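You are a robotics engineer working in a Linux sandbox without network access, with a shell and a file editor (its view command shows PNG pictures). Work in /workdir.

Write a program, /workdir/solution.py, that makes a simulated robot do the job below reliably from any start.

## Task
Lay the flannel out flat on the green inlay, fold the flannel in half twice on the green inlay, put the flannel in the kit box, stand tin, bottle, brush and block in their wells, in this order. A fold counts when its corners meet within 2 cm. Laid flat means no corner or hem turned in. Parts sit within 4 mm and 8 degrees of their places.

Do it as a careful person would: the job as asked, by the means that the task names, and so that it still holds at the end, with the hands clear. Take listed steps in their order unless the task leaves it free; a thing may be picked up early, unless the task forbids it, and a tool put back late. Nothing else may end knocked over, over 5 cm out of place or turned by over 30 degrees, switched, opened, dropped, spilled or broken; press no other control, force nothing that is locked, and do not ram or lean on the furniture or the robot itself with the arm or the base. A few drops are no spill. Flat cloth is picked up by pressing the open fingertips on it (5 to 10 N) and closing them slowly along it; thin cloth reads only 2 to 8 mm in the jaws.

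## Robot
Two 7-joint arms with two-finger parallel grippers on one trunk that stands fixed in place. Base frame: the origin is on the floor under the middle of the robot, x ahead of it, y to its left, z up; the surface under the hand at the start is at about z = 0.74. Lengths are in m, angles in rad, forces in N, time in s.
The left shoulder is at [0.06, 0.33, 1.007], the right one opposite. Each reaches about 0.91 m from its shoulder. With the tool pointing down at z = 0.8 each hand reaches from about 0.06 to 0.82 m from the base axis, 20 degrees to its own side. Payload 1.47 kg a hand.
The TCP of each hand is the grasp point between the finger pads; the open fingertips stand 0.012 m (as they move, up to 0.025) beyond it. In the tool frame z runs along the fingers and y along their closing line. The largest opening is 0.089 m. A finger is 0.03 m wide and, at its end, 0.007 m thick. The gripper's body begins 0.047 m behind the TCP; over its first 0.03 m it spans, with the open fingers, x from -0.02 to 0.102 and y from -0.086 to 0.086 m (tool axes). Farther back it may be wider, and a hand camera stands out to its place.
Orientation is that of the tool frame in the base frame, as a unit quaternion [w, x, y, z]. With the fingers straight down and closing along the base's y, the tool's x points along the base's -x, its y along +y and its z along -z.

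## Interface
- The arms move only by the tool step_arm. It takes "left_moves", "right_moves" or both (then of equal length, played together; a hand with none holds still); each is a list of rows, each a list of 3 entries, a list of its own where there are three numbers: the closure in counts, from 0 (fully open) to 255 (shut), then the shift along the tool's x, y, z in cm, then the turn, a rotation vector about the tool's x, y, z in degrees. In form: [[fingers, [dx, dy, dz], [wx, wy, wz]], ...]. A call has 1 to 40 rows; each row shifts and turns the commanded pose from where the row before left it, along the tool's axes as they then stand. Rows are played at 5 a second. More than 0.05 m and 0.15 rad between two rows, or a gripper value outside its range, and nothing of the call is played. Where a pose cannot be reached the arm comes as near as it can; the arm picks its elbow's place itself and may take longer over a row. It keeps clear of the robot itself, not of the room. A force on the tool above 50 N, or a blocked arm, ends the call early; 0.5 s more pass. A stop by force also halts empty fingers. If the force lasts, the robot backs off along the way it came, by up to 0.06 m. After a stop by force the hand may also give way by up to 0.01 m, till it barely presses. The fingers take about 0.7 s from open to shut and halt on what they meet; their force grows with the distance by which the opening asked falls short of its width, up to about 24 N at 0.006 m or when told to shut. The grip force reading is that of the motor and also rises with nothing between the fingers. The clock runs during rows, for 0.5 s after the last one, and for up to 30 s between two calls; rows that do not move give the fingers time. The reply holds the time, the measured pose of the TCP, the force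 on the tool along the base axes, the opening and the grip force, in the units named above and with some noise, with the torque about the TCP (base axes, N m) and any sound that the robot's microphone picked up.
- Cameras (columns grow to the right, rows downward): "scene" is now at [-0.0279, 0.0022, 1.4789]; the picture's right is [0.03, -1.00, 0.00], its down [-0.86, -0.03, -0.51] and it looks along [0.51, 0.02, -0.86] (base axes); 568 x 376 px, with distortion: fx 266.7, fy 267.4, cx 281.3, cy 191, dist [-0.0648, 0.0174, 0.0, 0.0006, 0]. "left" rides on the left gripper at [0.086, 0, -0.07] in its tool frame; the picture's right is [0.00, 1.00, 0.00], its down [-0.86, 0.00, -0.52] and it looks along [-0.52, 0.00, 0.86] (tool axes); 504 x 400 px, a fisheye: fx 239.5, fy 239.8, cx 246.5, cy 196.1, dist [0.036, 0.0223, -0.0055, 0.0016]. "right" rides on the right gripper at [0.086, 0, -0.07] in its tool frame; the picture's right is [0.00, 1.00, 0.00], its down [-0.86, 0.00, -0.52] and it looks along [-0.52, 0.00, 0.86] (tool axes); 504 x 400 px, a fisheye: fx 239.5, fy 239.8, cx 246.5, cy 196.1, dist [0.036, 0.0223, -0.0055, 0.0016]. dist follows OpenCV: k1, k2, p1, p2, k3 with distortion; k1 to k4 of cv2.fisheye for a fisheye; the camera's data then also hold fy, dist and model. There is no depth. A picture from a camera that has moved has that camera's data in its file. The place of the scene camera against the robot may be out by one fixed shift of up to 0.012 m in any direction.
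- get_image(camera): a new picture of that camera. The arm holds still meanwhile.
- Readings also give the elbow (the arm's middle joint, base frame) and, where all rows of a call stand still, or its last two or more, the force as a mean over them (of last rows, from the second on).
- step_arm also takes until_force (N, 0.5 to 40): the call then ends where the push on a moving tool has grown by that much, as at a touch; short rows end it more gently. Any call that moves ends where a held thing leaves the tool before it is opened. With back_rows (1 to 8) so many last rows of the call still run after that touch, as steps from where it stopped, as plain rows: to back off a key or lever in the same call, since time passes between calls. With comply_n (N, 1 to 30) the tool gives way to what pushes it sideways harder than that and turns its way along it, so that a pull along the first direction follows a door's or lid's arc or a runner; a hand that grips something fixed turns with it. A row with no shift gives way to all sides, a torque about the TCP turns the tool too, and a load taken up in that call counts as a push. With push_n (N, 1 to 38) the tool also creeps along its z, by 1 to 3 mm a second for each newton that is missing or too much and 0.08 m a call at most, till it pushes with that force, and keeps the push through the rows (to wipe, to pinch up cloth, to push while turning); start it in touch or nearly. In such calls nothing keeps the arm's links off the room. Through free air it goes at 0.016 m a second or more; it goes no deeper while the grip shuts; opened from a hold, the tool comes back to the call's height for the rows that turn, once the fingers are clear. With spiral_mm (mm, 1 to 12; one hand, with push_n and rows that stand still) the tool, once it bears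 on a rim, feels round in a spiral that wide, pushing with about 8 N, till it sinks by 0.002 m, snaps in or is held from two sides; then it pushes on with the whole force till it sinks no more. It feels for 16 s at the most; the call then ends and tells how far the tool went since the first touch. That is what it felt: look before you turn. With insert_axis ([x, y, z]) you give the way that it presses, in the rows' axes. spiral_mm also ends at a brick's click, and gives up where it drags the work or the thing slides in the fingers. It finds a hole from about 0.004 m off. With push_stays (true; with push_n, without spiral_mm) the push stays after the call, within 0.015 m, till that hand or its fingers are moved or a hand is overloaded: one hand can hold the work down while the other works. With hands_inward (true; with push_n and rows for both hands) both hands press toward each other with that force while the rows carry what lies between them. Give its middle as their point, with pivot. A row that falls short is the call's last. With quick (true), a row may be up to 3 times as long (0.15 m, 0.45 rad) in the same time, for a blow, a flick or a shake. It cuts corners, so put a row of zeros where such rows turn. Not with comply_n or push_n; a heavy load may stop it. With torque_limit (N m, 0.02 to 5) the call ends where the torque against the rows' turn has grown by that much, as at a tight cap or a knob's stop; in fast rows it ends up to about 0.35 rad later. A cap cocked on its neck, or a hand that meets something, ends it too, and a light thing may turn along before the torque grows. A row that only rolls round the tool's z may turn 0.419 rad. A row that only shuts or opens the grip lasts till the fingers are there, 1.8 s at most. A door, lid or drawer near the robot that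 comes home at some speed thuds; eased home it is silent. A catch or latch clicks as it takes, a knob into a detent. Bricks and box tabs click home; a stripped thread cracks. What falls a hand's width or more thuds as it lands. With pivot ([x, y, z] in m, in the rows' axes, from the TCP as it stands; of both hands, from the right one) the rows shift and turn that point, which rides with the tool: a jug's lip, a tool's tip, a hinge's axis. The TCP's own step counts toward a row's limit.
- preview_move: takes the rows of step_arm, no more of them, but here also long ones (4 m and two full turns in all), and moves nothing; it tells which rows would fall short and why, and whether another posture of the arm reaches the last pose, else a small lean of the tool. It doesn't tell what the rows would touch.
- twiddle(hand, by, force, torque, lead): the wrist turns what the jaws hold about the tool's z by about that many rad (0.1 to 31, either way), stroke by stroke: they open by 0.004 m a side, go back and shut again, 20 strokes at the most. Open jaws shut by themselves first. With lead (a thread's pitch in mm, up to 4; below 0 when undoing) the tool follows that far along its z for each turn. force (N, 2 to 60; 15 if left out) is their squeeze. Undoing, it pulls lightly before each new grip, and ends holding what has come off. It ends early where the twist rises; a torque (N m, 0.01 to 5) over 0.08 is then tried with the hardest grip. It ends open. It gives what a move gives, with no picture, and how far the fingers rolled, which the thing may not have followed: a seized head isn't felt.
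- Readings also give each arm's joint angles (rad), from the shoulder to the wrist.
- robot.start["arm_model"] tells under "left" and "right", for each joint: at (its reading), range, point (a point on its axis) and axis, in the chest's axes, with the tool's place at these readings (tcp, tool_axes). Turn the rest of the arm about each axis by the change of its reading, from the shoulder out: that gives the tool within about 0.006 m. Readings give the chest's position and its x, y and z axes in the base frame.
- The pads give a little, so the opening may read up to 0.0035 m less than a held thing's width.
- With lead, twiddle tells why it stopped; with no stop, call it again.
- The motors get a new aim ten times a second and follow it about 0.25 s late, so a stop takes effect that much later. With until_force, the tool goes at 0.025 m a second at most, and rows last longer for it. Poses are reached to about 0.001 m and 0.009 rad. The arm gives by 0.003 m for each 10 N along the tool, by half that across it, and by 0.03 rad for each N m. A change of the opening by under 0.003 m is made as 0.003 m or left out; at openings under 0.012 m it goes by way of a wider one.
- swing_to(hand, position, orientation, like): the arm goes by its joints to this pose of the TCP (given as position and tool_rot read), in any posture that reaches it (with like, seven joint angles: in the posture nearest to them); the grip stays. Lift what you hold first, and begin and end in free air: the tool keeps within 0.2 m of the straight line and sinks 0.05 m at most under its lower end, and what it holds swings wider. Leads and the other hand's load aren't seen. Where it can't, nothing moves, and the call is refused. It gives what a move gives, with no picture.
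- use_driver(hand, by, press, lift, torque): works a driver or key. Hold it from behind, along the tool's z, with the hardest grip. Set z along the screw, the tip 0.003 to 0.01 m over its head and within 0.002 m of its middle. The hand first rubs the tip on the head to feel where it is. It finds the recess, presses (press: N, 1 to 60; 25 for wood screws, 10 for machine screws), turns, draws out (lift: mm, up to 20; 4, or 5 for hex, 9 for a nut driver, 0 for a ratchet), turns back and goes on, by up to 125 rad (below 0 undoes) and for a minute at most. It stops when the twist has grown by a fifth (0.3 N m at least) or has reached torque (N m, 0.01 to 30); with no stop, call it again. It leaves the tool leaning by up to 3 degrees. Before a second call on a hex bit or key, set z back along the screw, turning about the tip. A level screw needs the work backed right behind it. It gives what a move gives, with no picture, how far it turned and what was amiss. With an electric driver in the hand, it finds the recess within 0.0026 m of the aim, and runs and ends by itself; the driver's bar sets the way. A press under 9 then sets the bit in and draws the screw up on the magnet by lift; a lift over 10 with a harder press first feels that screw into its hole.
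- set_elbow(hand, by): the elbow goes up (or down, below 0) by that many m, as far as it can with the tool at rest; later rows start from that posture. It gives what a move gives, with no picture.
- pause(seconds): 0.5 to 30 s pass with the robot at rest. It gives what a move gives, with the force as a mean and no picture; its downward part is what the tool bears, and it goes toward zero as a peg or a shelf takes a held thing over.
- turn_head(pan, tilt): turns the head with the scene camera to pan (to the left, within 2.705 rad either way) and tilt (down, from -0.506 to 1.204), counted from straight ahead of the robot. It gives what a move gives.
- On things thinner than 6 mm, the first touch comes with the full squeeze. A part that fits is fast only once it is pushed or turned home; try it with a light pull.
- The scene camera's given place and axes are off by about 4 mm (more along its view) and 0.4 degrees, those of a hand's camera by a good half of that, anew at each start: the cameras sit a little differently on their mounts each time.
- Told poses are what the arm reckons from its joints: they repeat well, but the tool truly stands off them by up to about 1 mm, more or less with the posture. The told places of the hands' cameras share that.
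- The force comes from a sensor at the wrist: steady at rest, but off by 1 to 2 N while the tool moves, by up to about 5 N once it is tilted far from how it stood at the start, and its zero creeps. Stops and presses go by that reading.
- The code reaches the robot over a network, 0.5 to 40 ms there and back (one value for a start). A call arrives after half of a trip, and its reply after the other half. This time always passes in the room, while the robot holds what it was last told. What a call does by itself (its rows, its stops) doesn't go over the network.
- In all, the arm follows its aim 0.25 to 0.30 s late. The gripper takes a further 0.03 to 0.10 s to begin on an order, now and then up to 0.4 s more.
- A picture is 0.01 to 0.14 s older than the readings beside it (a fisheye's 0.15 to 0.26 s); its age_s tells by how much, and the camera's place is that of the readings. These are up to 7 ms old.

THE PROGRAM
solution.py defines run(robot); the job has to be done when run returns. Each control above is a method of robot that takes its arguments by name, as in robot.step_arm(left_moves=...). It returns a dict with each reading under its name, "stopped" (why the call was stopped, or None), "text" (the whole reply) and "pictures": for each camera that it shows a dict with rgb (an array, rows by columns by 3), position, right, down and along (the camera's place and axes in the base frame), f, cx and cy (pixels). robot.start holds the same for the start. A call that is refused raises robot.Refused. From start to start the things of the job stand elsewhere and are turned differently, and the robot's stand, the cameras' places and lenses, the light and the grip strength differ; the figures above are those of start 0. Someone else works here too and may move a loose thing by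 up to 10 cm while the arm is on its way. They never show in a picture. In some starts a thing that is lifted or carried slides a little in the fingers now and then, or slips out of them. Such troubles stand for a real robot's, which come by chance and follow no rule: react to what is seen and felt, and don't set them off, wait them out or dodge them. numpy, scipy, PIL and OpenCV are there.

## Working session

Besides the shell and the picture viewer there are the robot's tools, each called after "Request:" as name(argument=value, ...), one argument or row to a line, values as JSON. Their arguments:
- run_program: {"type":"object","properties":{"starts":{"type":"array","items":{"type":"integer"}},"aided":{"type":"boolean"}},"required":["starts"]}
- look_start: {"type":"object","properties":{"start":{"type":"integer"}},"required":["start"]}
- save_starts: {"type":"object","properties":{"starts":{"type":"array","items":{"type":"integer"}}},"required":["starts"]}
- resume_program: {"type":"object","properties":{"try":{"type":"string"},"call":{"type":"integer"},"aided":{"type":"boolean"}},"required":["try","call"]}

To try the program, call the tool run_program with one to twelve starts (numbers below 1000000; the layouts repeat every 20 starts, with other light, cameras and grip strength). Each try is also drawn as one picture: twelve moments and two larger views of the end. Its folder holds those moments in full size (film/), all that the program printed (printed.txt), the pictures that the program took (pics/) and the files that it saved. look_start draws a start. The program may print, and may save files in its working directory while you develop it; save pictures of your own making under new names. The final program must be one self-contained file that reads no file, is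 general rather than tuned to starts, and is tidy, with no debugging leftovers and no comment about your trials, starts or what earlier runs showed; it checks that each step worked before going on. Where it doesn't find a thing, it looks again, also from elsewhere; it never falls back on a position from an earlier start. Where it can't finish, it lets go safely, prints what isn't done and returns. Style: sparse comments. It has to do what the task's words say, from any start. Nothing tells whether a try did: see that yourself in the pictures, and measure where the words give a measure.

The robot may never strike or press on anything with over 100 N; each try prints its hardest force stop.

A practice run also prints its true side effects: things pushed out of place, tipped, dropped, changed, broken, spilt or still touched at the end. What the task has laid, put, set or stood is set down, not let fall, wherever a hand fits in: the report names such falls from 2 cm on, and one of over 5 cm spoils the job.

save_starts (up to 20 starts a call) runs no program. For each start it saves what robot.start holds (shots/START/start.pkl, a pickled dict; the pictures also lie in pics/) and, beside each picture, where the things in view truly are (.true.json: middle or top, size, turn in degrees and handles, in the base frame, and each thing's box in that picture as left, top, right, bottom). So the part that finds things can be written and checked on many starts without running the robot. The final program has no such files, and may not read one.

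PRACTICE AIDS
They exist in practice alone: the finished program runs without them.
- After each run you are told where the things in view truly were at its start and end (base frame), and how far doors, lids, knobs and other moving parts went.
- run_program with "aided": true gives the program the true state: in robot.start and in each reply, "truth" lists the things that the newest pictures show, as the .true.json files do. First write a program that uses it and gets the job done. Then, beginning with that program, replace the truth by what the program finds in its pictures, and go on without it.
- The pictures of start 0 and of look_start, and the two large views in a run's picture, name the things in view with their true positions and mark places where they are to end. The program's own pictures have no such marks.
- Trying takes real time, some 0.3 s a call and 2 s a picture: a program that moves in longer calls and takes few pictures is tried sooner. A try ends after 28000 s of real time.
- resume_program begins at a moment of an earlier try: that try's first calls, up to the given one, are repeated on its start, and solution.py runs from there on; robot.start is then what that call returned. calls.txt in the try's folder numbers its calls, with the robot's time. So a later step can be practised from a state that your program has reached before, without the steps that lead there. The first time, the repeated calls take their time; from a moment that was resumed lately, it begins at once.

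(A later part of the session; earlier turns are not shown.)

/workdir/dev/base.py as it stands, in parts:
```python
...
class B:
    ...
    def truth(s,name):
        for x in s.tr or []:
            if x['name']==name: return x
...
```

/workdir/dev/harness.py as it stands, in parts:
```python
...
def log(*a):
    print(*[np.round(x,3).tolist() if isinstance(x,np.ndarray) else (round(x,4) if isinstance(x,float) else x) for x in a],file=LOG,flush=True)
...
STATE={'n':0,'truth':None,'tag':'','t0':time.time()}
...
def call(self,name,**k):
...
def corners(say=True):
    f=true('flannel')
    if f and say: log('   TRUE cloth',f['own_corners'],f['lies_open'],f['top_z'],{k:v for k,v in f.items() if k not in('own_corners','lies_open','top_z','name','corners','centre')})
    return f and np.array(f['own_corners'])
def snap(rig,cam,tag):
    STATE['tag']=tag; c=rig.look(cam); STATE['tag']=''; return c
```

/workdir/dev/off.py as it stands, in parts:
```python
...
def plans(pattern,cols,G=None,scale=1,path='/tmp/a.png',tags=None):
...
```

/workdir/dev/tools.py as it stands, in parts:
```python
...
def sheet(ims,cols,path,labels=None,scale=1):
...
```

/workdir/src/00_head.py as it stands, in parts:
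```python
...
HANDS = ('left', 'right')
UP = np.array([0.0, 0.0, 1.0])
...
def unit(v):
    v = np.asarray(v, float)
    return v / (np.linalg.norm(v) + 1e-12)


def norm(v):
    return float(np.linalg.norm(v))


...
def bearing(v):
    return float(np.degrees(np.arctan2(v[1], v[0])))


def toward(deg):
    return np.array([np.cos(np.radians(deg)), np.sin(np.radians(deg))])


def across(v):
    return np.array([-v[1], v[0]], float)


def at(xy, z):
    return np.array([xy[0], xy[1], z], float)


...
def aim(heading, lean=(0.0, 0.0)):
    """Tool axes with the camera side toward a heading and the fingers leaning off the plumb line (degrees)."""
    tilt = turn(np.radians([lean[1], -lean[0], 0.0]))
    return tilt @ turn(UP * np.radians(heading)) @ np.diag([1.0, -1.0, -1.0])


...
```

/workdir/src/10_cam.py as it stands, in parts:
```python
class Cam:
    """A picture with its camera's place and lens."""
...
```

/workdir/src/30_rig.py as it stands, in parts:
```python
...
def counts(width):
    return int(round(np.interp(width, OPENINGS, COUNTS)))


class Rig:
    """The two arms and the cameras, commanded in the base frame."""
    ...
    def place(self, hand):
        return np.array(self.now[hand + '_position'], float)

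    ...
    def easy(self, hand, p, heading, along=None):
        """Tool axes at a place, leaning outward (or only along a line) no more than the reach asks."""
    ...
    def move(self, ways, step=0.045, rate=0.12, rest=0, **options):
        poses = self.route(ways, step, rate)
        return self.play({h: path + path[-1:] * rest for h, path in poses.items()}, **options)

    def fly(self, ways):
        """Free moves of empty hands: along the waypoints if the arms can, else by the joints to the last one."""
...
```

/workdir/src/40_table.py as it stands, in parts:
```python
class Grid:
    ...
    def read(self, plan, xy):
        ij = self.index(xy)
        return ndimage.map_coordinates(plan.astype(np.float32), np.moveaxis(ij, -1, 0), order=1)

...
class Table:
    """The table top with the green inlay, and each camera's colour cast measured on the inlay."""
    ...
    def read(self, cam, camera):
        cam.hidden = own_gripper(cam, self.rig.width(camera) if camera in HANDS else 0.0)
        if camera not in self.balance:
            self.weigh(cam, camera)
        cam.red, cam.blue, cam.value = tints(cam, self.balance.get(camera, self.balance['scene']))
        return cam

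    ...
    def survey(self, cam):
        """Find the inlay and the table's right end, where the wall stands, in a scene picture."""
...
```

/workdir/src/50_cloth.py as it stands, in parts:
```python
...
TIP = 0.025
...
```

```bash
cd /workdir && cat dev/e5.py; echo ------; cat dev/e4.py
```

```text
def run(robot):
    STATE['truth']=robot.start['truth']; L=layout(robot); rig=Rig(robot); t=Table(rig)
    t.survey(t.read(Cam(robot.start['pictures']['scene']),'scene')); G=t.mid; T=t.z
    W,SH,NR=[(0.03,0.6,2),(0.04,0.6,3),(0.03,0.9,0),(0.03,0.9,3)][L%4]; log('variant',W,SH,NR)
    def parkway(h):
        p=at([G[0]-0.06,G[1]+(0.27 if h=='left' else -0.27)],T+0.24); return (p,rig.easy(h,p,90))
    def overview(h,xy,tag):
        p=at(xy+[0,0.03],T+0.35); o='right' if h=='left' else 'left'
        ways={h:[(p,rig.easy(h,p,90),0.03)]}
        if rig.opening[o]>0: ways[o]=[parkway(o)]
        rig.fly(ways); STATE['tag']=tag; cam=t.look(h); corners()
        return Shape(t.grid,cloth_plan(t,cam)[0])
    def refine(shape,h,tip):
        STATE['tag']='close'; m,known=cloth_plan(t,t.look(h))
        near=known&(np.linalg.norm(t.grid.xy-tip,axis=-1)<0.09)
        s=Shape(t.grid,largest(np.where(near,m,shape.mask)))
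        c=min(s.tips(),key=lambda c:norm(c[0]-tip))
        return s,(c[0] if norm(c[0]-tip)<0.03 else tip)
    def pinch(shape,spots):
        "spots: hand -> (tip, heading)"
        R={h:rig.easy(h,at(p,T+0.03),hd,toward(hd)) for h,(p,hd) in spots.items()}
        ok=rig.fly({h:[(at(p,T+0.11),R[h],W)] for h,(p,hd) in spots.items()})
        if not ok: log('NOT THERE'); return False
        P={}
        for h,(p,hd) in spots.items():
            shape,p=refine(shape,h,p); P[h]=shape.pinch_near(p,across(toward(hd)),W,SH)
            C=corners(False); k=np.argmin(np.linalg.norm(C[:,:2]-p,axis=1)); log('   tip',h,p,'corner',k,norm(C[k,:2]-p),'inset',norm(P[h]-p),'lean',aim_of(R[h])[1])
        todo=list(spots)
        for attempt in range(3):
            tipz=lambda h: at(P[h],T+0.004)-TIP*R[h][:,2]+UP*0.015*abs(R[h][2,0])
            rig.move({h:[(tipz(h)+UP*0.03,R[h],W),(tipz(h),None)] for h in todo},step=0.03)
            rows=[W,W]+list(np.linspace(W,0.014,NR+1)[1:])+[0,0]
            rig.call('step_arm',push_n=7,**{h+'_moves':[[counts(w),[0,0,0],[0,0,0]] for w in rows] for h in todo})
            for h in todo: rig.opening[h]=0.0
            rig.move({h:[(rig.place(h)+UP*0.015,None)] for h in todo})
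            log('   PINCH',attempt,{h:rig.width(h) for h in todo})
            todo=[h for h in todo if rig.width(h)<0.0012]
            if not todo: return True
            for h in todo: P[h]=P[h]+0.008*unit(shape.mid-P[h])
        return False
    def release(hands,d):
        rig.move({h:[(None,None,0.025),(rig.place(h)+at(d*0.02,0.02),None),(rig.place(h)+at(d*0.03,0.1),None)] for h in hands})
    def stretch_lay(span):
        x0,y=G[0]-0.21,G[1]+0.0
        e=bearing(rig.place('left')-rig.place('right')); hd={h:90+wrap(aim_of(rig.axes(h))[0]-e) for h in HANDS}; sg={'left':1,'right':-1}
        def way(x,s,z): return {h:(p,rig.easy(h,p,hd[h])) for h in HANDS for p in [at([x,y+sg[h]*s/2],T+z)]}
        def along(L): return {h:[w[h] for w in L] for h in HANDS}
        s=max(0.17,span-0.02)
        ways=along([{h:(rig.place(h)+UP*0.12,None) for h in HANDS},way(x0,s,0.39)])
        log('   gap',rig.rehearse(rig.route(ways))[0])
        if rig.move(ways,step=0.04): return False
        why=rig.move(along([way(x0,0.45,0.39)]),step=0.02,until_force=2.0); corners(); snap(rig,'scene','taut')
        if why and 'left the tool' in why: return False
        s=norm(rig.place('left')-rig.place('right'))-0.008; log('   span',span,s)
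        rig.move(along([way(x0-0.02,s,0.33),way(x0+0.10,s,0.20),way(x0+0.23,s,0.08),way(x0+0.34,s,0.032)]),step=0.035)
        return True
    shape=overview('left',G,'start')
    for n in range(2):
        tips=shape.tips()
        tip,inw,ang=min(tips,key=lambda c:shape.cover(c[0],0.05)+0.05*sum(0<norm(c[0]-o[0])<0.07 for o in tips)) if n==0 else max(tips,key=lambda c:norm(c[0]-A))
        az=rig.azimuth('left',tip); hd=bearing(-inw); flip=0
        if abs(wrap(hd-az))>160: hd+=180; flip=180
        if not pinch(shape,{'left':(tip,hd)}): return
        a=G+[-0.17,-0.16]; d=toward(58); hd=58+flip
        pts=[at(a,T+0.47),at(a+d*0.40,T+0.07),at(a+d*0.47,T+0.036)]
        rig.move({'left':[(rig.place('left')+UP*0.15,None)]+[(p,rig.easy('left',p,hd)) for p in pts]},step=0.04)
        A=rig.place('left')[:2]
        p=at(A-d*0.31+[0,-0.05],T+0.27); rig.fly({'right':[(p,rig.easy('right',p,-60),0.03)]})
        STATE['tag']='cone'; shape=Shape(t.grid,cloth_plan(t,t.look('right'))[0]); corners()
        rs=[norm(c[0]-A) for c in shape.tips(150)]; log('   radii',np.array(rs))
        if max(rs)>0.36: break
        release(['left'],d); shape=overview('left',G,'again')
    c=min(shape.tips(150),key=lambda c:abs(norm(c[0]-A)-0.285)*2+shape.cover(c[0],0.04))
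    e=bearing(A-c[0])
    if not pinch(shape,{'right':(c[0],e)}): return
    span=norm(rig.place('left')-rig.place('right'))
    for n in range(3):
        stretch_lay(span); release(HANDS,toward(0))
        shape=overview('left',G+[-0.03,0],'laid%d'%n)
        if n==2 or true('flannel')['lies_open']>0.97: break
        tips=[c for c in shape.tips(125)]
        def cost(a,b):
            m=(a[0]+b[0])/2
            return abs(norm(a[0]-b[0])-SIDE)*3+m[0]*1.5+abs(a[2]-90)/200+abs(b[2]-90)/200+(norm(a[0]-b[0])<0.19)
        a,b=min([(a,b) for a in tips for b in tips if a[0][1]>b[0][1]],key=lambda ab:cost(*ab))
        e=bearing(a[0]-b[0]); log('   pair',a[0],b[0],norm(a[0]-b[0]))
        hl=e if abs(wrap(e-rig.azimuth('left',a[0])))<160 else e+180
        if not pinch(shape,{'left':(a[0],hl),'right':(b[0],e)}): return
        span=norm(rig.place('left')-rig.place('right'))
------
T=0.74
def pinch(rig,hands,push=7):
    for h in hands:
        p=rig.place(h); rig.move({h:[(at(p,T+0.005),None)]},step=0.008,until_force=3)
    rig.grip({h:0.0 for h in hands},rows=6,rest=1,push_n=push)
def run(robot):
    STATE['truth']=robot.start['truth']; L=layout(robot); rig=Rig(robot)
    W,INS,ROLL,REL={1:(0.03,0.018,0,0),2:(0.03,0.018,30,0),3:(0.022,0.013,0,1),7:(0.04,0.015,0,1),8:(0.03,0.010,30,1),9:(0.022,0.013,30,0)}[L]
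    log('variant',W,INS,ROLL,REL)
    C=corners(); mid=np.array(true('flannel')['centre']); G=np.array(true('green inlay')['top'])
    # corners one by one
    p={}
    for h,k in (('right',2),('left',3)):
        d=unit((mid-C[k])[:2]); p[h]=C[k][:2]+0.018*d
    d=unit((mid-C[2])[:2]); hr=bearing(d); hr=hr if abs(wrap(hr+90))<90 else hr+180
    d=unit((mid-C[3])[:2]); hl=bearing(d); hl=hl if abs(wrap(hl-90))<90 else hl+180
    rig.move({'left':[(at(p['left']+[0,0.1],0.95),aim(90),0.03),(at(p['left'],0.80),aim(hl))],'right':[(at(p['right'],0.95),aim(-30),0.03),(at(p['right'],0.80),aim(hr))]})
    rig.move({h:[(at(p[h],0.775),None)] for h in HANDS})
    pinch(rig,HANDS); corners()
    y=G[1]+0.02; x0=G[0]-0.20
    s=0.11
    rig.move({'left':[(at(p['left'],0.85),None),(at([x0,y+s],1.11),aim(90))],'right':[(at(p['right'],0.85),None),(at([x0,y-s],1.11),aim(-90))]},step=0.035); corners()
    snap(rig,'scene','hang')
    rig.move({'left':[(at([x0,y+0.16],1.11),None)],'right':[(at([x0,y-0.16],1.11),None)]},step=0.005,until_force=2.5); corners()
    snap(rig,'scene','taut')
    s=(rig.place('left')[1]-rig.place('right')[1])/2-0.005
    way=[(x0-0.02,1.05),(x0+0.10,0.93),(x0+0.22,0.82),(x0+0.31,0.772)]
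    rig.move({h:[(at([x,y+s*sg],z),None) for x,z in way] for h,sg in (('left',1),('right',-1))},step=0.03); corners()
    rig.grip({h:0.03 for h in HANDS},rows=3)
    rig.move({h:[(rig.place(h)+[0.02,0.01*sg,0.03],None),(rig.place(h)+[0,0.1*sg,0.2],None)] for h,sg in (('left',1),('right',-1))}); C=corners()
    snap(rig,'scene','flat')
    # fold 1
    o=np.argsort(-C[:,0]); far=sorted(o[:2],key=lambda k:-C[k,1]); near=sorted(o[2:],key=lambda k:-C[k,1])
    def fold(src,dst,heads,tag):
        e=unit(src[1]-src[0]); d=unit((dst[0]+dst[1]-src[0]-src[1])); D=norm(dst[0]+dst[1]-src[0]-src[1])/2
        a=[src[0]+0.018*e+INS*d,src[1]-0.018*e+INS*d]; b=[dst[0]+0.018*e+0.012*d*-1,dst[1]-0.018*e-0.012*d]
        hd=[bearing(e) if abs(wrap(bearing(e)-x))<90 else bearing(e)+180 for x in heads]
        rig.move({h:[(at(a[i],0.85),aim(hd[i]),W),(at(a[i],0.775),None)] for i,h in enumerate(HANDS)})
        snap(rig,'left',tag+'pre')
        pinch(rig,HANDS); corners(); snap(rig,'left',tag+'pinch')
        us=np.linspace(0,1,9)[1:]
        rig.move({h:[(at(a[i]+(b[i]-a[i])*(1-np.cos(np.pi*u))/2,0.767+0.008*u+D*0.36*np.sin(np.pi*u)),aim(hd[i],-d*ROLL*u)) for u in us] for i,h in enumerate(HANDS)},step=0.03); corners()
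        snap(rig,'left',tag+'over')
        if REL:
            rig.move({h:[(rig.place(h)+at(d*0.005,-0.004),None,0.012),(rig.place(h)+at(d*0.02,-0.002),None,0.025)] for h in HANDS},step=0.008)
        else: rig.grip({h:0.03 for h in HANDS},rows=3)
        corners()
        rig.move({h:[(rig.place(h)+at(d*0.01,0.04),None),(rig.place(h)+at(d*0.01,0.12),aim(hd[i]))] for i,h in enumerate(HANDS)})
        snap(rig,'left',tag+'done')
        rig.move({h:[(at([G[0]-0.05,G[1]+0.2*sg],1.0),aim(90*sg))] for h,sg in (('left',1),('right',-1))})
        snap(rig,'scene',tag+'done'); return corners()
    C=fold([C[k][:2] for k in far],[C[k][:2] for k in near],(90,-90),'f1')
    a=(C[far[0]]+C[near[0]])[:2]/2; b=(C[far[1]]+C[near[1]])[:2]/2; n=across(unit(a-b))*-0.148
    C=fold([a+n,a],[b+n,b],(0,180),'f2')
```

```bash
cd /workdir && cat dev/tools.py; cat mk.sh; ls runs/006_start1 runs/006_start1/film; cat runs/006_start1/log.txt | cut -c1-260 | tail -60
```

```text
import sys,json,pickle,glob,os
import numpy as np, cv2
exec(open('/workdir/dev/cam.py').read())
def loadpic(path):
    path=path.replace('.png','')
    d=json.load(open(path+'.json')); d['rgb']=cv2.imread(path+'.png')[...,::-1].copy(); return d
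def truth(i):
    T={}
    for cam in ['scene','left','right']:
        for t in json.load(open(f'/workdir/shots/{i}/pics/000_{cam}.true.json'))['things']:
            T.setdefault(t['name']+(' top' if 'top' in t and t['name']=='kit box' else ''),t)
    return T
def ortho(c,x0,x1,y0,y1,res,z=0.74):
    X,Y=np.meshgrid(np.arange(x1,x0,-res),np.arange(y1,y0,-res),indexing='ij')
    uv=c.project(np.stack([X,Y,X*0+z],-1)).astype(np.float32)
    return cv2.remap(c.rgb,uv[...,0],uv[...,1],cv2.INTER_CUBIC)[...,::-1].copy()
def sheet(ims,cols,path,labels=None,scale=1):
    ims=[cv2.resize(i,None,fx=scale,fy=scale,interpolation=cv2.INTER_AREA if scale<1 else cv2.INTER_CUBIC) if scale!=1 else i.copy() for i in ims]
    h=max(i.shape[0] for i in ims); w=max(i.shape[1] for i in ims)
    rows=(len(ims)+cols-1)//cols
    out=np.zeros((rows*h,cols*w,3),np.uint8)
    for k,i in enumerate(ims):
        if i.ndim==2: i=cv2.cvtColor(i,cv2.COLOR_GRAY2BGR)
        if labels: cv2.putText(i,str(labels[k]),(3,14),0,0.5,(0,0,255),1,cv2.LINE_AA)
        out[k//cols*h:k//cols*h+i.shape[0],k%cols*w:k%cols*w+i.shape[1]]=i
    cv2.imwrite(path,out)
def pk(pattern):
    return [(f,pickle.load(open(f,'rb'))) for f in sorted(glob.glob(pattern))]
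def pksheet(pattern,cols,scale=1,path='/tmp/a.png'):
    L=pk(pattern); sheet([d['pic']['rgb'][...,::-1] for f,d in L],cols,path,[f.split('start')[-1][:-4] for f,d in L],scale)
#!/bin/sh
cd /workdir; cat src/*.py dev/harness.py "$@" > solution.py; python3 -m py_compile solution.py; date
runs/006_start1:
calls.txt
film
film.png
log.txt
p002_start.pkl
p004_close.pkl
p011_cone.pkl
p014_again.pkl
p016_close.pkl
p023_cone.pkl
p025_close.pkl
p031_taut.pkl
p035_laid0.pkl
p037_close.pkl
p038_close.pkl
p047_taut.pkl
p051_laid1.pkl
p053_close.pkl
p054_close.pkl
p060_taut.pkl
p064_laid2.pkl
pics
printed.txt
solution.py

runs/006_start1/film:
00_0s.png
01_18s.png
02_34s.png
03_51s.png
04_66s.png
05_79s.png
06_85s.png
07_96s.png
08_109s.png
09_117s.png
10_136s.png
11_146s.png
# 27 step_arm  t=72.8 (13)   r [0.3431, 0.2035, 0.7657] F[-1.2, -0.2, 7.8] w0.002/27.4
# 28 step_arm  t=73.6 (4)   r [0.343, 0.2011, 0.7747] F[0.1, 0.3, -0.1] w0.002/27.6
   PINCH 0 {'right': 0.002}
   gap 0.0757
# 29 step_arm  t=76.8 (19)   l [0.2737, 0.295, 1.1302] F[0.1, 0.2, -0.7] w0.0024/9.7 r [0.2747, 0.0221, 1.1307] F[0.2, 0.1, -0.4] w0.002/27.7
# 30 step_arm  t=78.7 (8) stopped in row 2 (right hand): the force on the tool changed by as much as was asked; the commanded pose now l  l [0.2738, 0.3209, 1.1307] F[0.1, -1.6, -0.2] w0.0024/10.2 r [0.2743, -0.0026, 1.1313] F[0.1, 2.0, -0.2] w0.002/27.6
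   TRUE cloth [[0.266, 0.344, 1.124], [0.286, 0.189, 0.883], [0.24, -0.031, 0.964], [0.276, 0.065, 1.005]] 0.12 1.126 {}
# 31 get_image scene t=None (1)  
   span 0.2946 0.3155
# 32 step_arm  t=82.9 (20)   l [0.6152, 0.315, 0.7727] F[0.1, -0.8, 0.4] w0.0024/9.8 r [0.6139, -0.0009, 0.7722] F[0.2, 0.8, 0.4] w0.002/28.0
# 33 step_arm  t=84.8 (6)   l [0.6453, 0.315, 0.8733] F[0.5, 0.3, 0.1] w0.0252/0.0 r [0.6436, -0.0014, 0.8713] F[-0.1, 0.1, 0.0] w0.0248/0.0
# 34 step_arm  t=87.1 (3)   l [0.454, 0.1884, 1.0898] F[-0.2, 0.0, 0.1] w0.0303/0.0 r [0.4258, -0.1104, 0.982] F[0.0, 0.0, 0.1] w0.0248/0.0
# 35 get_image left t=None (1)  
   TRUE cloth [[0.616, 0.334, 0.763], [0.401, 0.218, 0.749], [0.492, -0.062, 0.749], [0.509, 0.065, 0.746]] 0.65 0.763 {}
   pair [0.4, 0.217] [0.481, -0.047] 0.2755
# 36 step_arm  t=89.4 (2)   l [0.401, 0.2167, 0.85] F[0.1, -0.1, 0.1] w0.0405/0.0 r [0.479, -0.0468, 0.8495] F[0.0, 0.0, -0.1] w0.0405/0.1
# 37 get_image left t=None (1)  
   tip left [0.402, 0.219] corner 1 0.002 inset 0.022 lean [0.0, 0.0]
# 38 get_image right t=None (1)  
   tip right [0.495, -0.066] corner 2 0.0048 inset 0.0241 lean [0.0, 0.0]
# 39 step_arm  t=91.1 (4)   l [0.4244, 0.2191, 0.7689] F[0.0, 0.2, -0.1] w0.0405/0.0 r [0.5143, -0.046, 0.7921] F[-10.9, -7.0, 40.6] w0.0452/11.4
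# 40 step_arm  t=94.4 (12)   l [0.4267, 0.219, 0.7661] F[-1.7, 1.0, 9.0] w0.0095/25.7 r [0.5122, -0.0474, 0.7937] F[-1.8, -0.9, 6.1] w0.0/22.5
# 41 step_arm  t=95.3 (3)   l [0.425, 0.2191, 0.7774] F[-0.1, 0.1, -0.1] w0.0095/25.6 r [0.5109, -0.0475, 0.8052] F[0.2, 0.0, -0.2] w0.0/21.6
   PINCH 0 {'left': 0.0095, 'right': 0.0}
# 42 step_arm  t=96.5 (4)   r [0.5124, -0.0404, 0.7687] F[0.2, 0.2, 0.2] w0.0401/0.1
# 43 step_arm  t=103.8 (25)   r [0.5133, -0.039, 0.7653] F[-1.4, -0.7, 6.9] w0.0027/6.3
# 44 step_arm  t=104.6 (4)   r [0.5116, -0.0403, 0.7758] F[0.1, -0.2, -0.3] w0.0027/6.9
   PINCH 1 {'right': 0.0027}
   gap 0.0685
# 45 step_arm  t=107.7 (15)   l [0.2741, 0.2843, 1.1301] F[0.3, 0.3, -0.3] w0.0095/24.9 r [0.274, 0.0295, 1.1314] F[-0.1, 0.1, 0.3] w0.0027/6.4
# 46 step_arm  t=109.4 (5) stopped in row 2 (left hand): the force on the tool changed by as much as was asked; the commanded pose now li  l [0.2741, 0.3023, 1.1304] F[0.2, -1.8, -0.5] w0.0095/25.2 r [0.2738, 0.0118, 1.1311] F[0.2, 1.7, -0.1] w0.0027/6.6
   TRUE cloth [[0.278, 0.305, 0.842], [0.262, 0.304, 1.096], [0.262, -0.007, 1.098], [0.304, 0.019, 0.857]] 0.1 1.121 {}
# 47 get_image scene t=None (2)  
   span 0.2734 0.2825
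# 48 step_arm  t=114.3 (19)   l [0.6125, 0.2998, 0.7718] F[0.2, 0.0, -0.3] w0.0095/25.3 r [0.6162, 0.0141, 0.7729] F[0.0, 0.3, -0.1] w0.0027/6.7
# 49 step_arm  t=116.9 (5)   l [0.6435, 0.3011, 0.8701] F[-0.2, 0.2, -0.1] w0.0255/0.1 r [0.6464, 0.0143, 0.8727] F[0.1, 0.2, -0.1] w0.0255/0.0
# 50 step_arm  t=118.6 (3)   l [0.4541, 0.1884, 1.091] F[-0.2, 0.3, 0.0] w0.0286/0.1 r [0.4246, -0.1133, 0.9797] F[-0.1, -0.3, 0.1] w0.0255/0.0
# 51 get_image left t=None (1)  
   TRUE cloth [[0.353, 0.296, 0.748], [0.593, 0.302, 0.743], [0.598, -0.002, 0.741], [0.38, -0.008, 0.744]] 0.81 0.766 {}
   pair [0.351, 0.294] [0.376, -0.005] 0.2994
# 52 step_arm  t=120.8 (2)   l [0.351, 0.2925, 0.85] F[0.0, 0.0, 0.3] w0.0408/0.1 r [0.3757, -0.0043, 0.85] F[-0.1, 0.0, -0.1] w0.0408/0.1
# 53 get_image left t=None (1)  
   tip left [0.354, 0.293] corner 0 0.003 inset 0.0241 lean [0.0, 0.0]
# 54 get_image right t=None (1)  
   tip right [0.382, -0.007] corner 3 0.0025 inset 0.0243 lean [0.0, 0.0]
# 55 step_arm  t=122.5 (3)   l [0.3778, 0.2916, 0.7683] F[-0.2, -0.1, 0.0] w0.0408/0.0 r [0.4062, -0.0034, 0.7687] F[0.2, 0.1, 0.0] w0.0408/0.0
# 56 step_arm  t=130.1 (23)   l [0.38, 0.2914, 0.7658] F[-0.1, 1.2, 6.2] w0.002/28.3 r [0.4075, -0.0014, 0.7657] F[-1.0, -1.1, 7.8] w0.0024/2.8
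# 57 step_arm  t=131.4 (5)   l [0.3776, 0.2917, 0.7771] F[0.4, 0.0, -0.3] w0.002/28.2 r [0.4059, -0.0024, 0.7771] F[-0.1, 0.1, -0.2] w0.002/27.7
   PINCH 0 {'left': 0.002, 'right': 0.002}
   gap 0.0903
# 58 step_arm  t=134.0 (10)   l [0.2735, 0.2963, 1.1295] F[0.2, -0.1, -0.3] w0.002/27.6 r [0.2757, 0.0204, 1.1292] F[0.6, -0.3, -0.6] w0.002/27.6
# 59 step_arm  t=135.6 (5) stopped in row 2 (left hand): the force on the tool changed by as much as was asked; the commanded pose now li  l [0.2739, 0.3139, 1.1296] F[0.2, -2.0, -0.2] w0.002/27.5 r [0.2745, 0.0036, 1.1303] F[0.2, 2.0, -0.3] w0.002/27.9
   TRUE cloth [[0.268, 0.318, 1.094], [0.289, 0.301, 0.835], [0.279, -0.002, 0.833], [0.269, 0.002, 1.094]] 0.05 1.118 {}
# 60 get_image scene t=None (1)  
   span 0.2955 0.3023
# 61 step_arm  t=140.6 (17)   l [0.6157, 0.3094, 0.7738] F[-0.1, 0.3, 0.6] w0.002/28.3 r [0.6149, 0.0069, 0.7732] F[0.2, 0.0, 0.3] w0.002/28.0
# 62 step_arm  t=143.3 (6)   l [0.6453, 0.3093, 0.873] F[-0.1, 0.1, -0.4] w0.0248/0.0 r [0.6451, 0.0055, 0.8712] F[0.1, 0.4, -0.1] w0.0248/0.0
# 63 step_arm  t=145.7 (3)   l [0.4546, 0.1888, 1.0913] F[-0.2, -0.1, -0.3] w0.0292/0.1 r [0.4245, -0.1115, 0.9809] F[0.0, -0.1, -0.1] w0.0248/0.0
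# 64 get_image left t=None (1)  
   TRUE cloth [[0.61, 0.313, 0.748], [0.353, 0.308, 0.748], [0.352, -0.002, 0.748], [0.605, 0.005, 0.749]] 0.88 0.749 {}
```

```bash
cd /workdir && cat shots/0/pics/000_scene.true.json | python3 -c "
import json,sys
d=json.load(sys.stdin)
for x in (d if isinstance(d,list) else d.get('things',d)): print(x)
"; ls start0/pics; for i in 0 7; do grep -n -i -B3 -A3 "force" runs/006_start$i/log.txt | cut -c1-300 | head -40; echo; done
```

```text
{'name': 'flannel', 'centre': [0.469, 0.105, 0.756], 'corners': [[0.334, 0.135, 0.751], [0.302, 0.063, 0.741], [0.567, 0.068, 0.785], [0.599, 0.119, 0.752]], 'top_z': 0.788, 'own_corners': [[0.581, 0.131, 0.741], [0.478, 0.104, 0.74], [0.302, 0.063, 0.741], [0.522, 0.137, 0.749]], 'lies_open': 0.26, 'box': [230, 141, 269, 222]}
{'name': 'green inlay', 'top': [0.47, 0.1, 0.74], 'size': [0.5, 0.48], 'yaw': -90.0}
{'name': 'kit box', 'top': [0.343, -0.265, 0.746], 'size': [0.2, 0.194], 'yaw': -109.0}
{'name': 'kit box', 'centre': [0.374, -0.276, 0.755], 'size': [0.212, 0.272, 0.03], 'yaw': -109.0, 'tilt': 0, 'foot_top_z': [0.74, 0.77], 'box': [331, 156, 417, 256]}
{'name': 'polish tin', 'centre': [0.623, -0.325, 0.763], 'size': [0.045, 0.045, 0.034], 'yaw': 105.0, 'tilt': 0, 'foot_top_z': [0.746, 0.78], 'box': [373, 131, 388, 146]}
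{'name': 'cleaner bottle', 'centre': [0.623, -0.41, 0.751], 'size': [0.022, 0.022, 0.072], 'yaw': -173.0, 'tilt': 90, 'foot_top_z': [0.738, 0.763], 'box': [392, 138, 414, 146]}
{'name': 'round brush', 'centre': [0.633, -0.209, 0.773], 'size': [0.034, 0.034, 0.054], 'yaw': 112.0, 'tilt': 0, 'foot_top_z': [0.746, 0.8], 'box': [341, 126, 354, 142]}
{'name': 'buffing block', 'centre': [0.606, -0.16, 0.776], 'size': [0.025, 0.025, 0.06], 'yaw': -126.0, 'tilt': 0, 'foot_top_z': [0.746, 0.806], 'box': [329, 129, 342, 148]}
{'name': 'small goods board', 'centre': [0.614, -0.243, 0.743], 'size': [0.25, 0.064, 0.006], 'yaw': -82.0, 'tilt': 0, 'foot_top_z': [0.74, 0.746], 'box': [320, 134, 393, 154]}
000_left.json
000_left.png
000_right.json
000_right.png
000_scene.json
000_scene.png
24-   PINCH 0 {'right': 0.002}
25-   gap 0.0904
26-# 17 step_arm  t=43.2 (17)   l [0.2604, 0.2423, 1.1299] F[0.1, 0.0, -0.4] w0.0023/2.7 r [0.2581, -0.0397, 1.1295] F[0.1, -0.1, -0.8] w0.002/23.9
27:# 18 step_arm  t=45.4 (9) stopped in row 3 (left hand): the force on the tool changed by as much as was asked; the commanded pose now li  l [0.2596, 0.2714, 1.1303] F[0.3, -1.3, -0.2] w0.0023/2.7 r [0.2591, -0.0691, 1.1302] F[0.4, 0.6, -0.3] w0.002/24.0
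28-   TRUE cloth [[0.264, -0.123, 0.983], [0.265, 0.02, 0.987], [0.248, 0.296, 1.114], [0.267, 0.14, 0.875]] 0.11 1.119 {}
29-# 19 get_image scene t=None (2)  
30-   span 0.3018 0.3325
--
45-   PINCH 0 {'left': 0.0016, 'right': 0.0023}
46-   gap 0.0187
47-# 30 step_arm  t=68.1 (19)   l [0.2584, 0.2134, 1.129] F[0.0, -0.4, -0.4] w0.0016/23.8 r [0.2604, -0.0123, 1.1302] F[0.0, -0.4, 0.2] w0.0023/5.0
48:# 31 step_arm  t=70.5 (10) stopped in row 3 (left hand): the force on the tool changed by as much as was asked; the commanded pose now li  l [0.2586, 0.2497, 1.1292] F[-0.2, -0.5, -0.2] w0.0016/24.3 r [0.2606, -0.0486, 1.13] F[0.2, -0.3, -0.2] w0.0023/5.1
49-   TRUE cloth [[0.259, -0.032, 0.827], [0.336, 0.177, 0.883], [0.227, 0.222, 1.105], [0.254, -0.055, 1.095]] 0.12 1.116 {}
50-# 32 get_image scene t=None (2)  
51-   span 0.2447 0.2903
--
65-# 42 step_arm  t=93.9 (4)   l [0.3382, 0.0013, 0.7775] F[0.0, -0.1, 0.1] w0.002/2.4 r [0.6144, -0.0344, 0.7764] F[0.1, 0.2, 0.5] w0.0032/2.7
66-   PINCH 0 {'left': 0.002, 'right': 0.0032}
67-   gap -0.0378
68:# 43 step_arm  t=100.1 (28) stopped in row 29 (left hand): the force on the tool passed its limit at 60 N (the readings are from after the ['stops so far: 1, the hardest at 60 N'] l [0.2809, 0.1184, 1.0364] F[-0.2, -1.7, -0.1] w0.0016/23.5 r [0.4141, -0.0271, 1.0392] F[1.0, -1.4, 1.3] w0.0029/2.2
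69-# 44 step_arm  t=101.9 (6)  ['stops so far: 1, the hardest at 60 N'] l [0.3092, 0.1177, 1.137] F[-2.6, -0.3, -0.6] w0.0256/0.0 r [0.4416, -0.0265, 1.1397] F[3.1, 0.6, 0.4] w0.0248/0.1
70-# 45 swing_to REFUSED it found no way there; nothing moved
71-# 46 swing_to  t=103.7 (2)  ['stops so far: 1, the hardest at 60 N'] r [0.4103, -0.1702, 0.9789] F[0.6, -0.4, -0.3] w0.0248/0.1

26-   PINCH 0 {'right': 0.003}
27-   gap 0.064
28-# 19 step_arm  t=50.3 (26)   l [0.2598, 0.2857, 1.1297] F[-0.1, -0.1, 0.1] w0.0019/28.1 r [0.261, 0.037, 1.1303] F[0.0, 0.0, -0.3] w0.0027/27.7
29:# 20 step_arm  t=52.0 (12) stopped in row 2 (left hand): the force on the tool changed by as much as was asked; the commanded pose now li  l [0.2601, 0.3034, 1.1296] F[-0.1, -1.7, 0.1] w0.0019/28.0 r [0.2608, 0.0196, 1.1306] F[-0.2, 1.4, -0.4] w0.0027/27.7
30-   TRUE cloth [[0.305, -0.02, 0.945], [0.265, 0.04, 1.066], [0.266, 0.34, 1.1], [0.263, 0.062, 1.049]] 0.15 1.119 {}
31-# 21 get_image scene t=None (2)  
32-   span 0.2678 0.2758
--
47-   PINCH 0 {'left': 0.0019, 'right': 0.0019}
48-   gap 0.1045
49-# 32 step_arm  t=77.8 (26)   l [0.2613, 0.3116, 1.1308] F[-0.1, -0.4, 0.1] w0.0019/27.6 r [0.2601, 0.0121, 1.1302] F[0.1, 0.2, -0.4] w0.0019/28.0
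50:# 33 step_arm  t=80.0 (10) stopped in row 3 (left hand): the force on the tool changed by as much as was asked; the commanded pose now li  l [0.2607, 0.3427, 1.1306] F[-0.2, -1.9, 0.1] w0.0019/27.9 r [0.2605, -0.0188, 1.1301] F[-0.1, 2.2, -0.2] w0.0019/28.4
51-   TRUE cloth [[0.273, -0.064, 1.083], [0.241, 0.149, 0.946], [0.269, 0.38, 1.098], [0.257, 0.171, 0.935]] 0.11 1.123 {}
52-# 34 get_image scene t=None (1)  
53-   span 0.3184 0.3535
54:# 35 step_arm  t=84.2 (25) stopped in row 18 (right hand): the force on the tool passed its limit at 50 N (the readings are from after th ['stops so far: 1, the hardest at 50 N'] l [0.565, 0.3385, 0.7842] F[-1.0, -1.0, -1.5] w0.0019/28.4 r [0.5679, -0.0144, 0.7895] F[0.3, 1.2, -0.4] w0.0019/27.7
55-# 36 step_arm  t=85.7 (5)  ['stops so far: 1, the hardest at 50 N'] l [0.5945, 0.3391, 0.8863] F[-0.6, 0.2, -0.2] w0.0247/0.1 r [0.5973, -0.014, 0.89] F[0.4, 0.3, -0.2] w0.0258/0.1
56-# 37 step_arm  t=88.1 (3)  ['stops so far: 1, the hardest at 50 N'] l [0.4394, 0.191, 1.0903] F[-0.2, -0.2, 0.1] w0.0289/0.1 r [0.4098, -0.1071, 0.9802] F[0.6, 0.3, -0.2] w0.0258/0.0
57-# 38 get_image left t=None (1)  
--
68-   PINCH 0 {'left': 0.0019, 'right': 0.0015}
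69-   gap 0.0276
70-# 45 step_arm  t=103.7 (14)  ['stops so far: 1, the hardest at 50 N'] l [0.2596, 0.2689, 1.1295] F[-0.1, -0.4, 0.0] w0.0019/27.4 r [0.2589, 0.055, 1.1285] F[0.9, 0.2, -0.5] w0.0015/28.1
71:# 46 step_arm  t=105.4 (6) stopped in row 2 (left hand): the force on the tool changed by as much as was asked; the commanded pose now li ['stops so far: 1, the hardest at 50 N'] l [0.2599, 0.2893, 1.1296] F[-0.3, -1.7, -0.2] w0.0019/27.9 r [0.2594, 0.0348, 1.1304] F[0.3, 2.0, 0.1] w0.0015/27.4
72-   TRUE cloth [[0.248, 0.017, 1.093], [0.235, 0.286, 1.105], [0.271, 0.325, 0.844], [0.231, 0.056, 0.827]] 0.11 1.115 {}
73-# 47 get_image scene t=None (2)  
74-   span 0.234 0.2465
```

```bash
cd /workdir && cat > /tmp/v.py <<'E'
exec(open('/workdir/dev/off.py').read())
ims,lb=plans('/workdir/runs/006_start*',4,tags=['start','laid'])
sheet(ims,8,'/tmp/a.png',lb,0.85)
E
python3 /tmp/v.py
```

```text
(no output)
```

View /tmp/a.png

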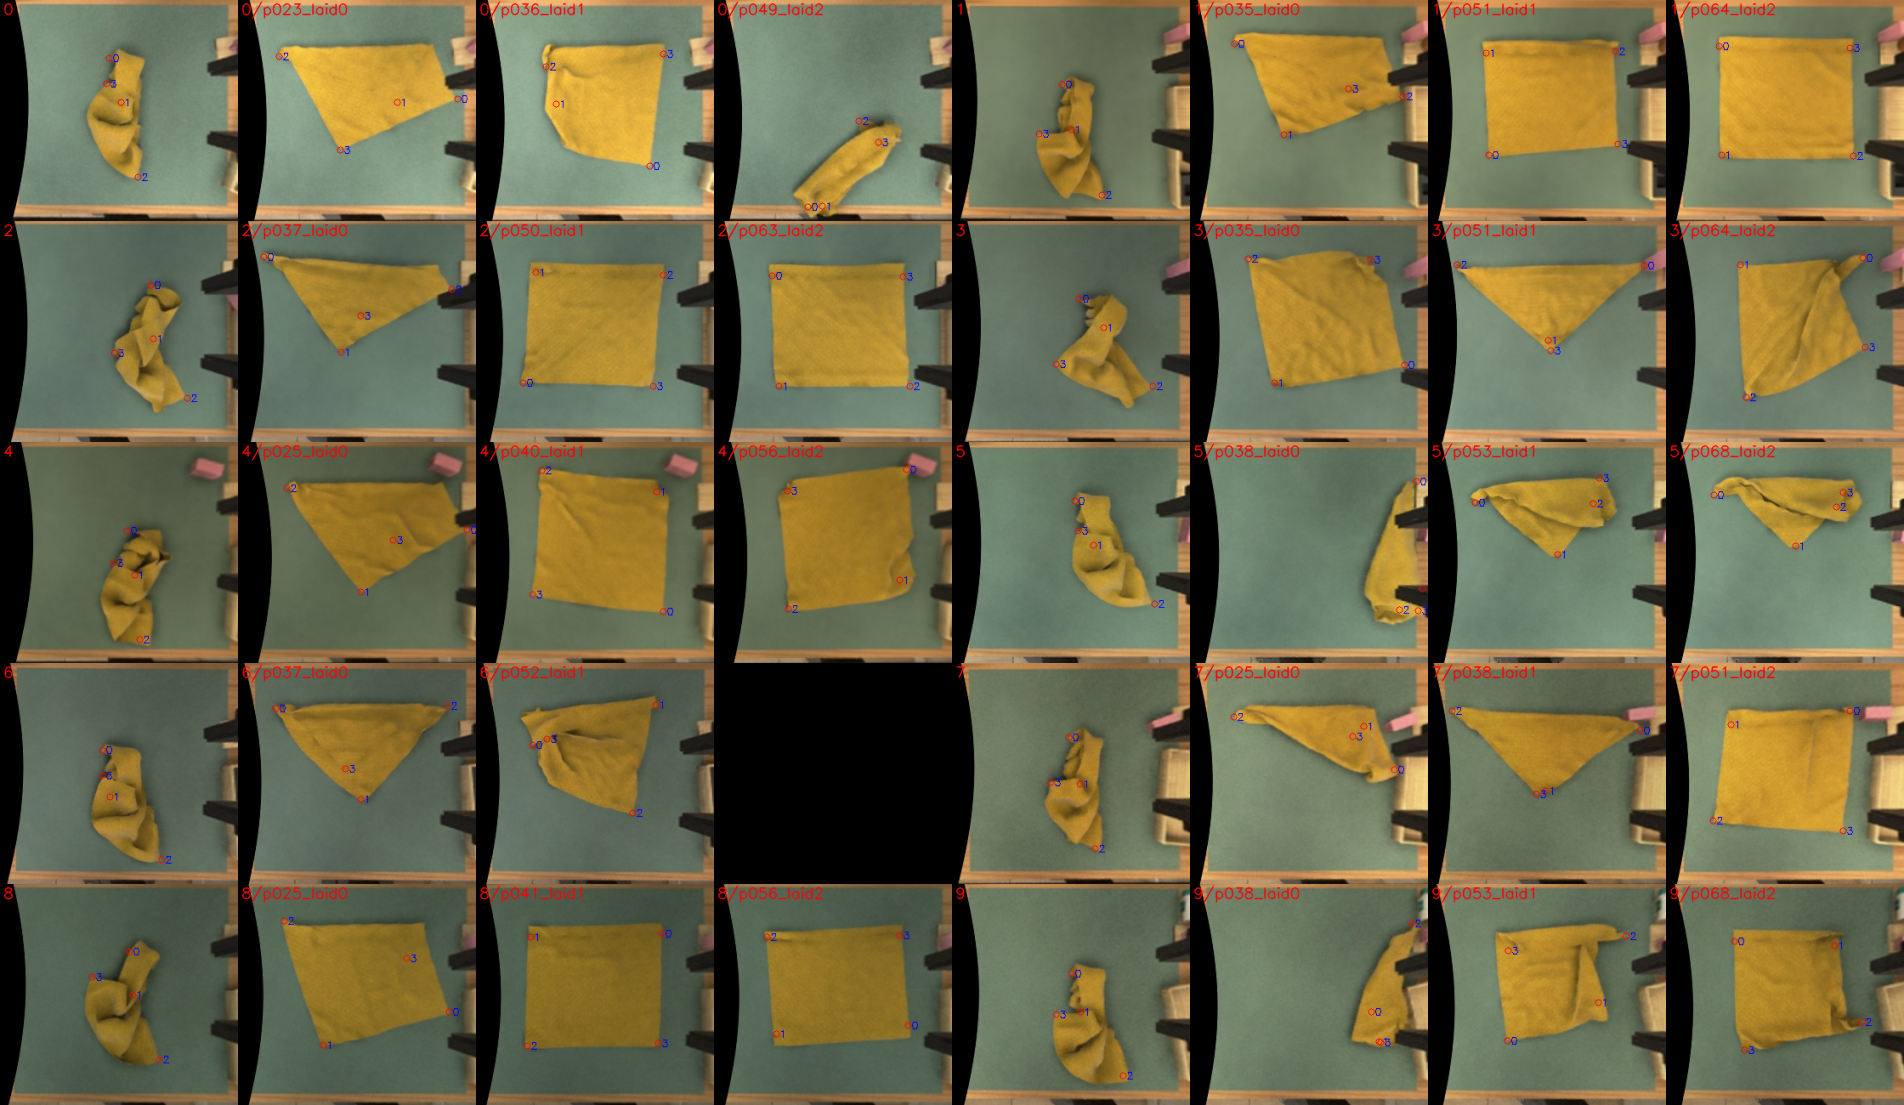

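View /workdir/runs/006_start1/film.png

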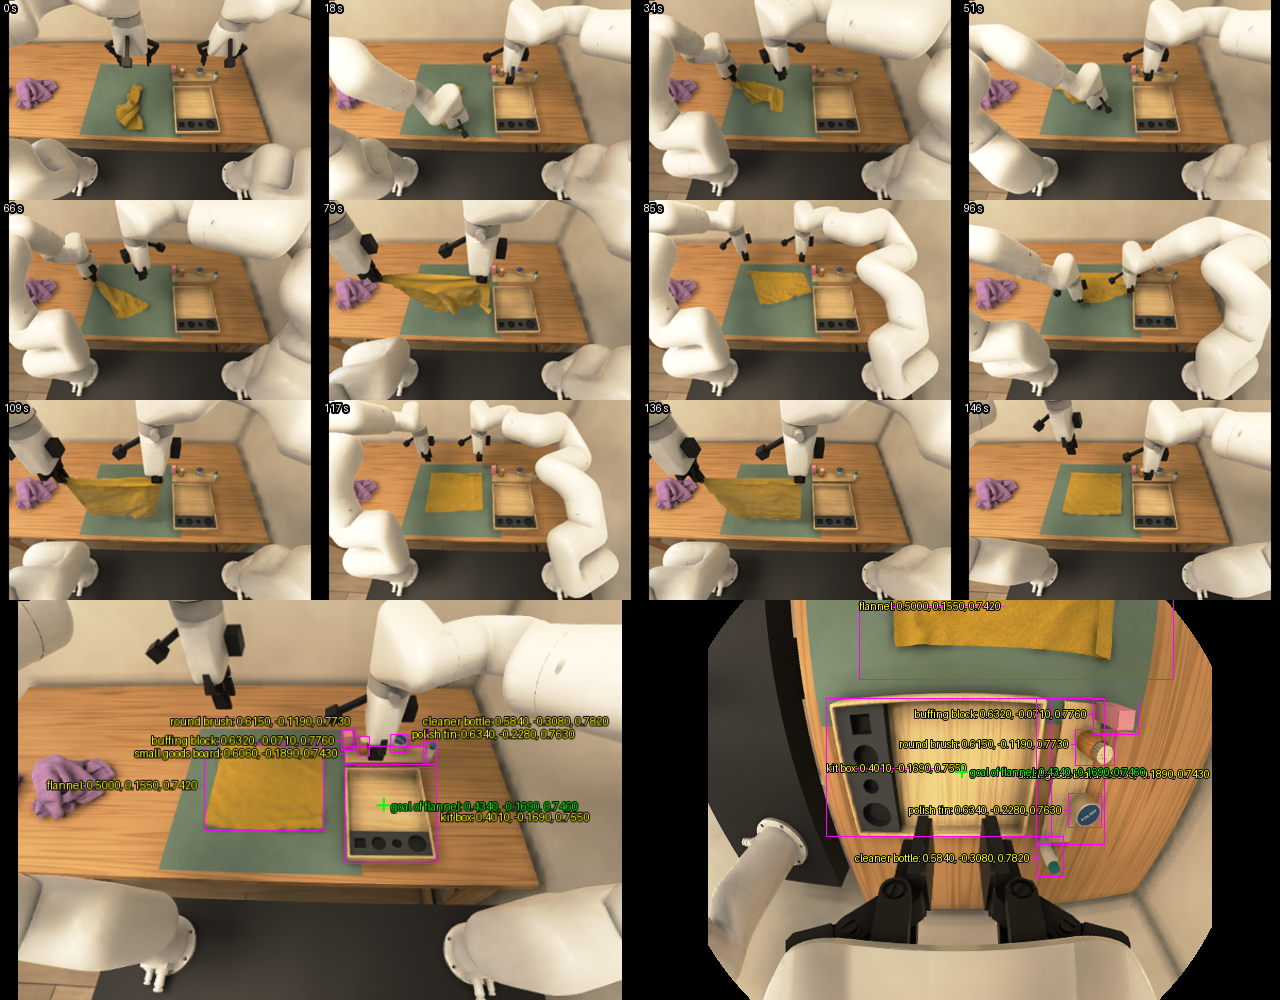

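```bash
cd /workdir && tail -22 runs/006_start8/calls.txt | cut -c1-150; grep -n "TRUE\|get_image" runs/006_start8/log.txt | tail -12 | cut -c1-200; python3 -c "
import pickle
s=pickle.load(open('shots/8/start.pkl','rb')); print(s.keys())"; python3 - <<'E'
exec(open('/workdir/dev/off.py').read())
for i in range(20): print(i,truth(i)['green inlay']['top'][:2],end='; ')
E
```

```text
35 75.1 s step_arm
36 76.7 s step_arm
37 76.7 s get_image
38 81.7 s step_arm
39 83.8 s step_arm
40 86.0 s step_arm
41 86.0 s get_image
42 87.8 s step_arm
43 87.8 s get_image
44 88.0 s get_image
45 89.6 s step_arm
46 92.2 s step_arm
47 93.1 s step_arm
48 96.5 s step_arm
49 98.3 s step_arm
50 98.3 s get_image
51 102.7 s step_arm
52 105.1 s step_arm
53 106.8 s swing_to
54 109.3 s swing_to
55 111.1 s step_arm
56 111.1 s get_image
40:# 27 get_image left t=None (1)  
42:# 28 get_image right t=None (1)  
55:   TRUE cloth [[0.312, 0.048, 1.096], [0.308, 0.358, 1.102], [0.32, 0.365, 0.827], [0.301, 0.068, 0.836]] 0.09 1.118 {}
56:# 37 get_image scene t=None (1)  
61:# 41 get_image left t=None (1)  
62:   TRUE cloth [[0.653, 0.052, 0.745], [0.644, 0.359, 0.748], [0.388, 0.368, 0.744], [0.394, 0.06, 0.75]] 0.88 0.752 {}
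65:# 43 get_image left t=None (1)  
67:# 44 get_image right t=None (1)  
76:   TRUE cloth [[0.334, 0.022, 0.832], [0.33, 0.329, 0.809], [0.317, 0.362, 1.095], [0.313, 0.047, 1.096]] 0.08 1.117 {}
77:# 50 get_image scene t=None (1)  
84:# 56 get_image left t=None (2)  
85:   TRUE cloth [[0.435, 0.031, 0.741], [0.417, 0.342, 0.741], [0.644, 0.364, 0.743], [0.648, 0.053, 0.752]] 0.83 0.753 {}
dict_keys(['stopped', 'text', 't', 'left_position', 'left_tool_rot', 'left_force', 'left_wrist_torque', 'left_gripper_width', 'left_finger_force', 'left_joint angles', 'left_elbow', 'right_position', 'right_tool_rot', 'right_force', 'right_wrist_torque', 'right_gripper_width', 'right_finger_force', 'right_joint angles', 'right_elbow', 'chest position', 'chest axes', 'head pan, tilt', 'pictures', 'arm_model'])
0 [0.47, 0.1]; 1 [0.47, 0.15]; 2 [0.52, 0.05]; 3 [0.47, 0.15]; 4 [0.47, 0.1]; 5 [0.57, 0.05]; 6 [0.62, 0.2]; 7 [0.47, 0.15]; 8 [0.52, 0.2]; 9 [0.52, 0.2]; 10 [0.52, 0.15]; 11 [0.47, 0.15]; 12 [0.47, 0.15]; 13 [0.47, 0.2]; 14 [0.52, 0.2]; 15 [0.52, 0.1]; 16 [0.57, 0.15]; 17 [0.47, 0.15]; 18 [0.47, 0.15]; 19 [0.52, 0.15]; 
```

```bash
cd /workdir && cat >> dev/harness.py <<'E'
def boot(robot,n):
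    "rig and table at a resumed moment of start n"
    s=pickle.load(open('/workdir/shots/%d/start.pkl'%n,'rb'))
    robot.start.setdefault('arm_model',s['arm_model'])
    if 'left_position' not in robot.start: robot.start.update(robot.pause(seconds=0.5))
    rig=Rig(robot); t=Table(rig); t.survey(t.read(Cam(s['pictures']['scene']),'scene')); STATE['truth']=robot.start.get('truth'); return rig,t
E
cat > dev/e6.py <<'E'
def run(robot):
    rig,t=boot(robot,8); G=t.mid; T=t.z
    W=0.03; OV=0.015; MG=0.006
    def overview(tag):
        p=at(G+[-0.09,0],T+0.36); q=at(G+[-0.1,-0.27],T+0.24)
        rig.fly({'left':[(p,aim(0,(13,0)),0.03)],'right':[(q,aim(0),0.03)]}); snap(rig,'left',tag); return corners()
    def spots(a,b,mid):
        e=unit(a-b); n=across(e); n*=np.sign(n@(mid-a))
        return {'left':a-e*(W/2+0.007+MG)+n*(OV-0.015),'right':b+e*(W/2+0.007+MG)+n*(OV-0.015)},bearing(e)-90
    def pinch(P,hd):
        R={h:rig.easy(h,at(P[h],T+0.03),hd,toward(hd)) for h in P}
        rig.fly({h:[(at(P[h],T+0.11),R[h],W)] for h in P})
        tipz=lambda h: at(P[h],T+0.004)-TIP*R[h][:,2]+UP*0.015*abs(R[h][2,0])
        rig.move({h:[(tipz(h)+UP*0.03,R[h],W),(tipz(h),None)] for h in P},step=0.03)
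        snap(rig,'left','down')
        rig.call('step_arm',push_n=7,**{h+'_moves':[[counts(w),[0,0,0],[0,0,0]] for w in [W,W,0.022,0.014,0,0]] for h in P})
        for h in P: rig.opening[h]=0.0
        rig.move({h:[(rig.place(h)+UP*0.015,None)] for h in P})
        snap(rig,'left','pinched'); corners()
    snap(rig,'left','x'); C=corners()[:,:2]
    o=np.argsort(C[:,0]); near=sorted(o[:2],key=lambda k:-C[k,1])
    P,hd=spots(C[near[0]],C[near[1]],C.mean(0)); pinch(P,hd)
    s=norm(rig.place('left')-rig.place('right'))+W-0.008; sg={'left':1,'right':-1}; x0=G[0]-0.21; y=G[1]
    def along(L): return {h:[(at([x,y+sg[h]*s/2],T+z),aim(0)) for x,z in L] for h in HANDS}
    s0=s; s=s-W
    rig.move(along([(x0+0.1,0.15),(x0,0.37)]),step=0.04); s=0.4
    rig.move(along([(x0,0.37)]),step=0.02,until_force=2.0); s=norm(rig.place('left')-rig.place('right'))-0.008; log('span',s0,s); corners(); snap(rig,'scene','taut')
    rig.move(along([(x0-0.02,0.33),(x0+0.10,0.20),(x0+0.23,0.08),(x0+0.34,0.032)]),step=0.035); corners(); snap(rig,'left','laid')
    rig.move({h:[(None,None,0.03)] for h in HANDS},rest=1); snap(rig,'left','open'); corners()
    rig.move({h:[(rig.place(h)+[0.0,0,0.08],None)] for h in HANDS}); snap(rig,'left','up')
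    C=overview('flat')[:,:2]
    o=np.argsort(C[:,0]); near=sorted(o[:2],key=lambda k:-C[k,1]); far=sorted(o[2:],key=lambda k:-C[k,1])
    P,hd=spots(C[far[0]],C[far[1]],C.mean(0)); Q,hq=spots(C[near[0]],C[near[1]],C.mean(0)); pinch(P,hd)
    us=np.linspace(0,1,9)[1:]; D=norm(P['left']-Q['left'])
    rig.move({h:[(at(P[h]+(Q[h]-P[h])*(1-np.cos(np.pi*u))/2,T+0.027+0.008*u+D*0.36*np.sin(np.pi*u)),aim(hd)) for u in us] for h in HANDS},step=0.03); corners()
    snap(rig,'left','over')
    rig.move({h:[(None,None,0.03)] for h in HANDS},rest=1); snap(rig,'left','open'); corners()
    rig.move({h:[(rig.place(h)+[0.0,0,0.08],None)] for h in HANDS}); snap(rig,'left','up')
    C=overview('fold')
E
./mk.sh dev/e6.py
```

```text
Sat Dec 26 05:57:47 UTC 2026
```

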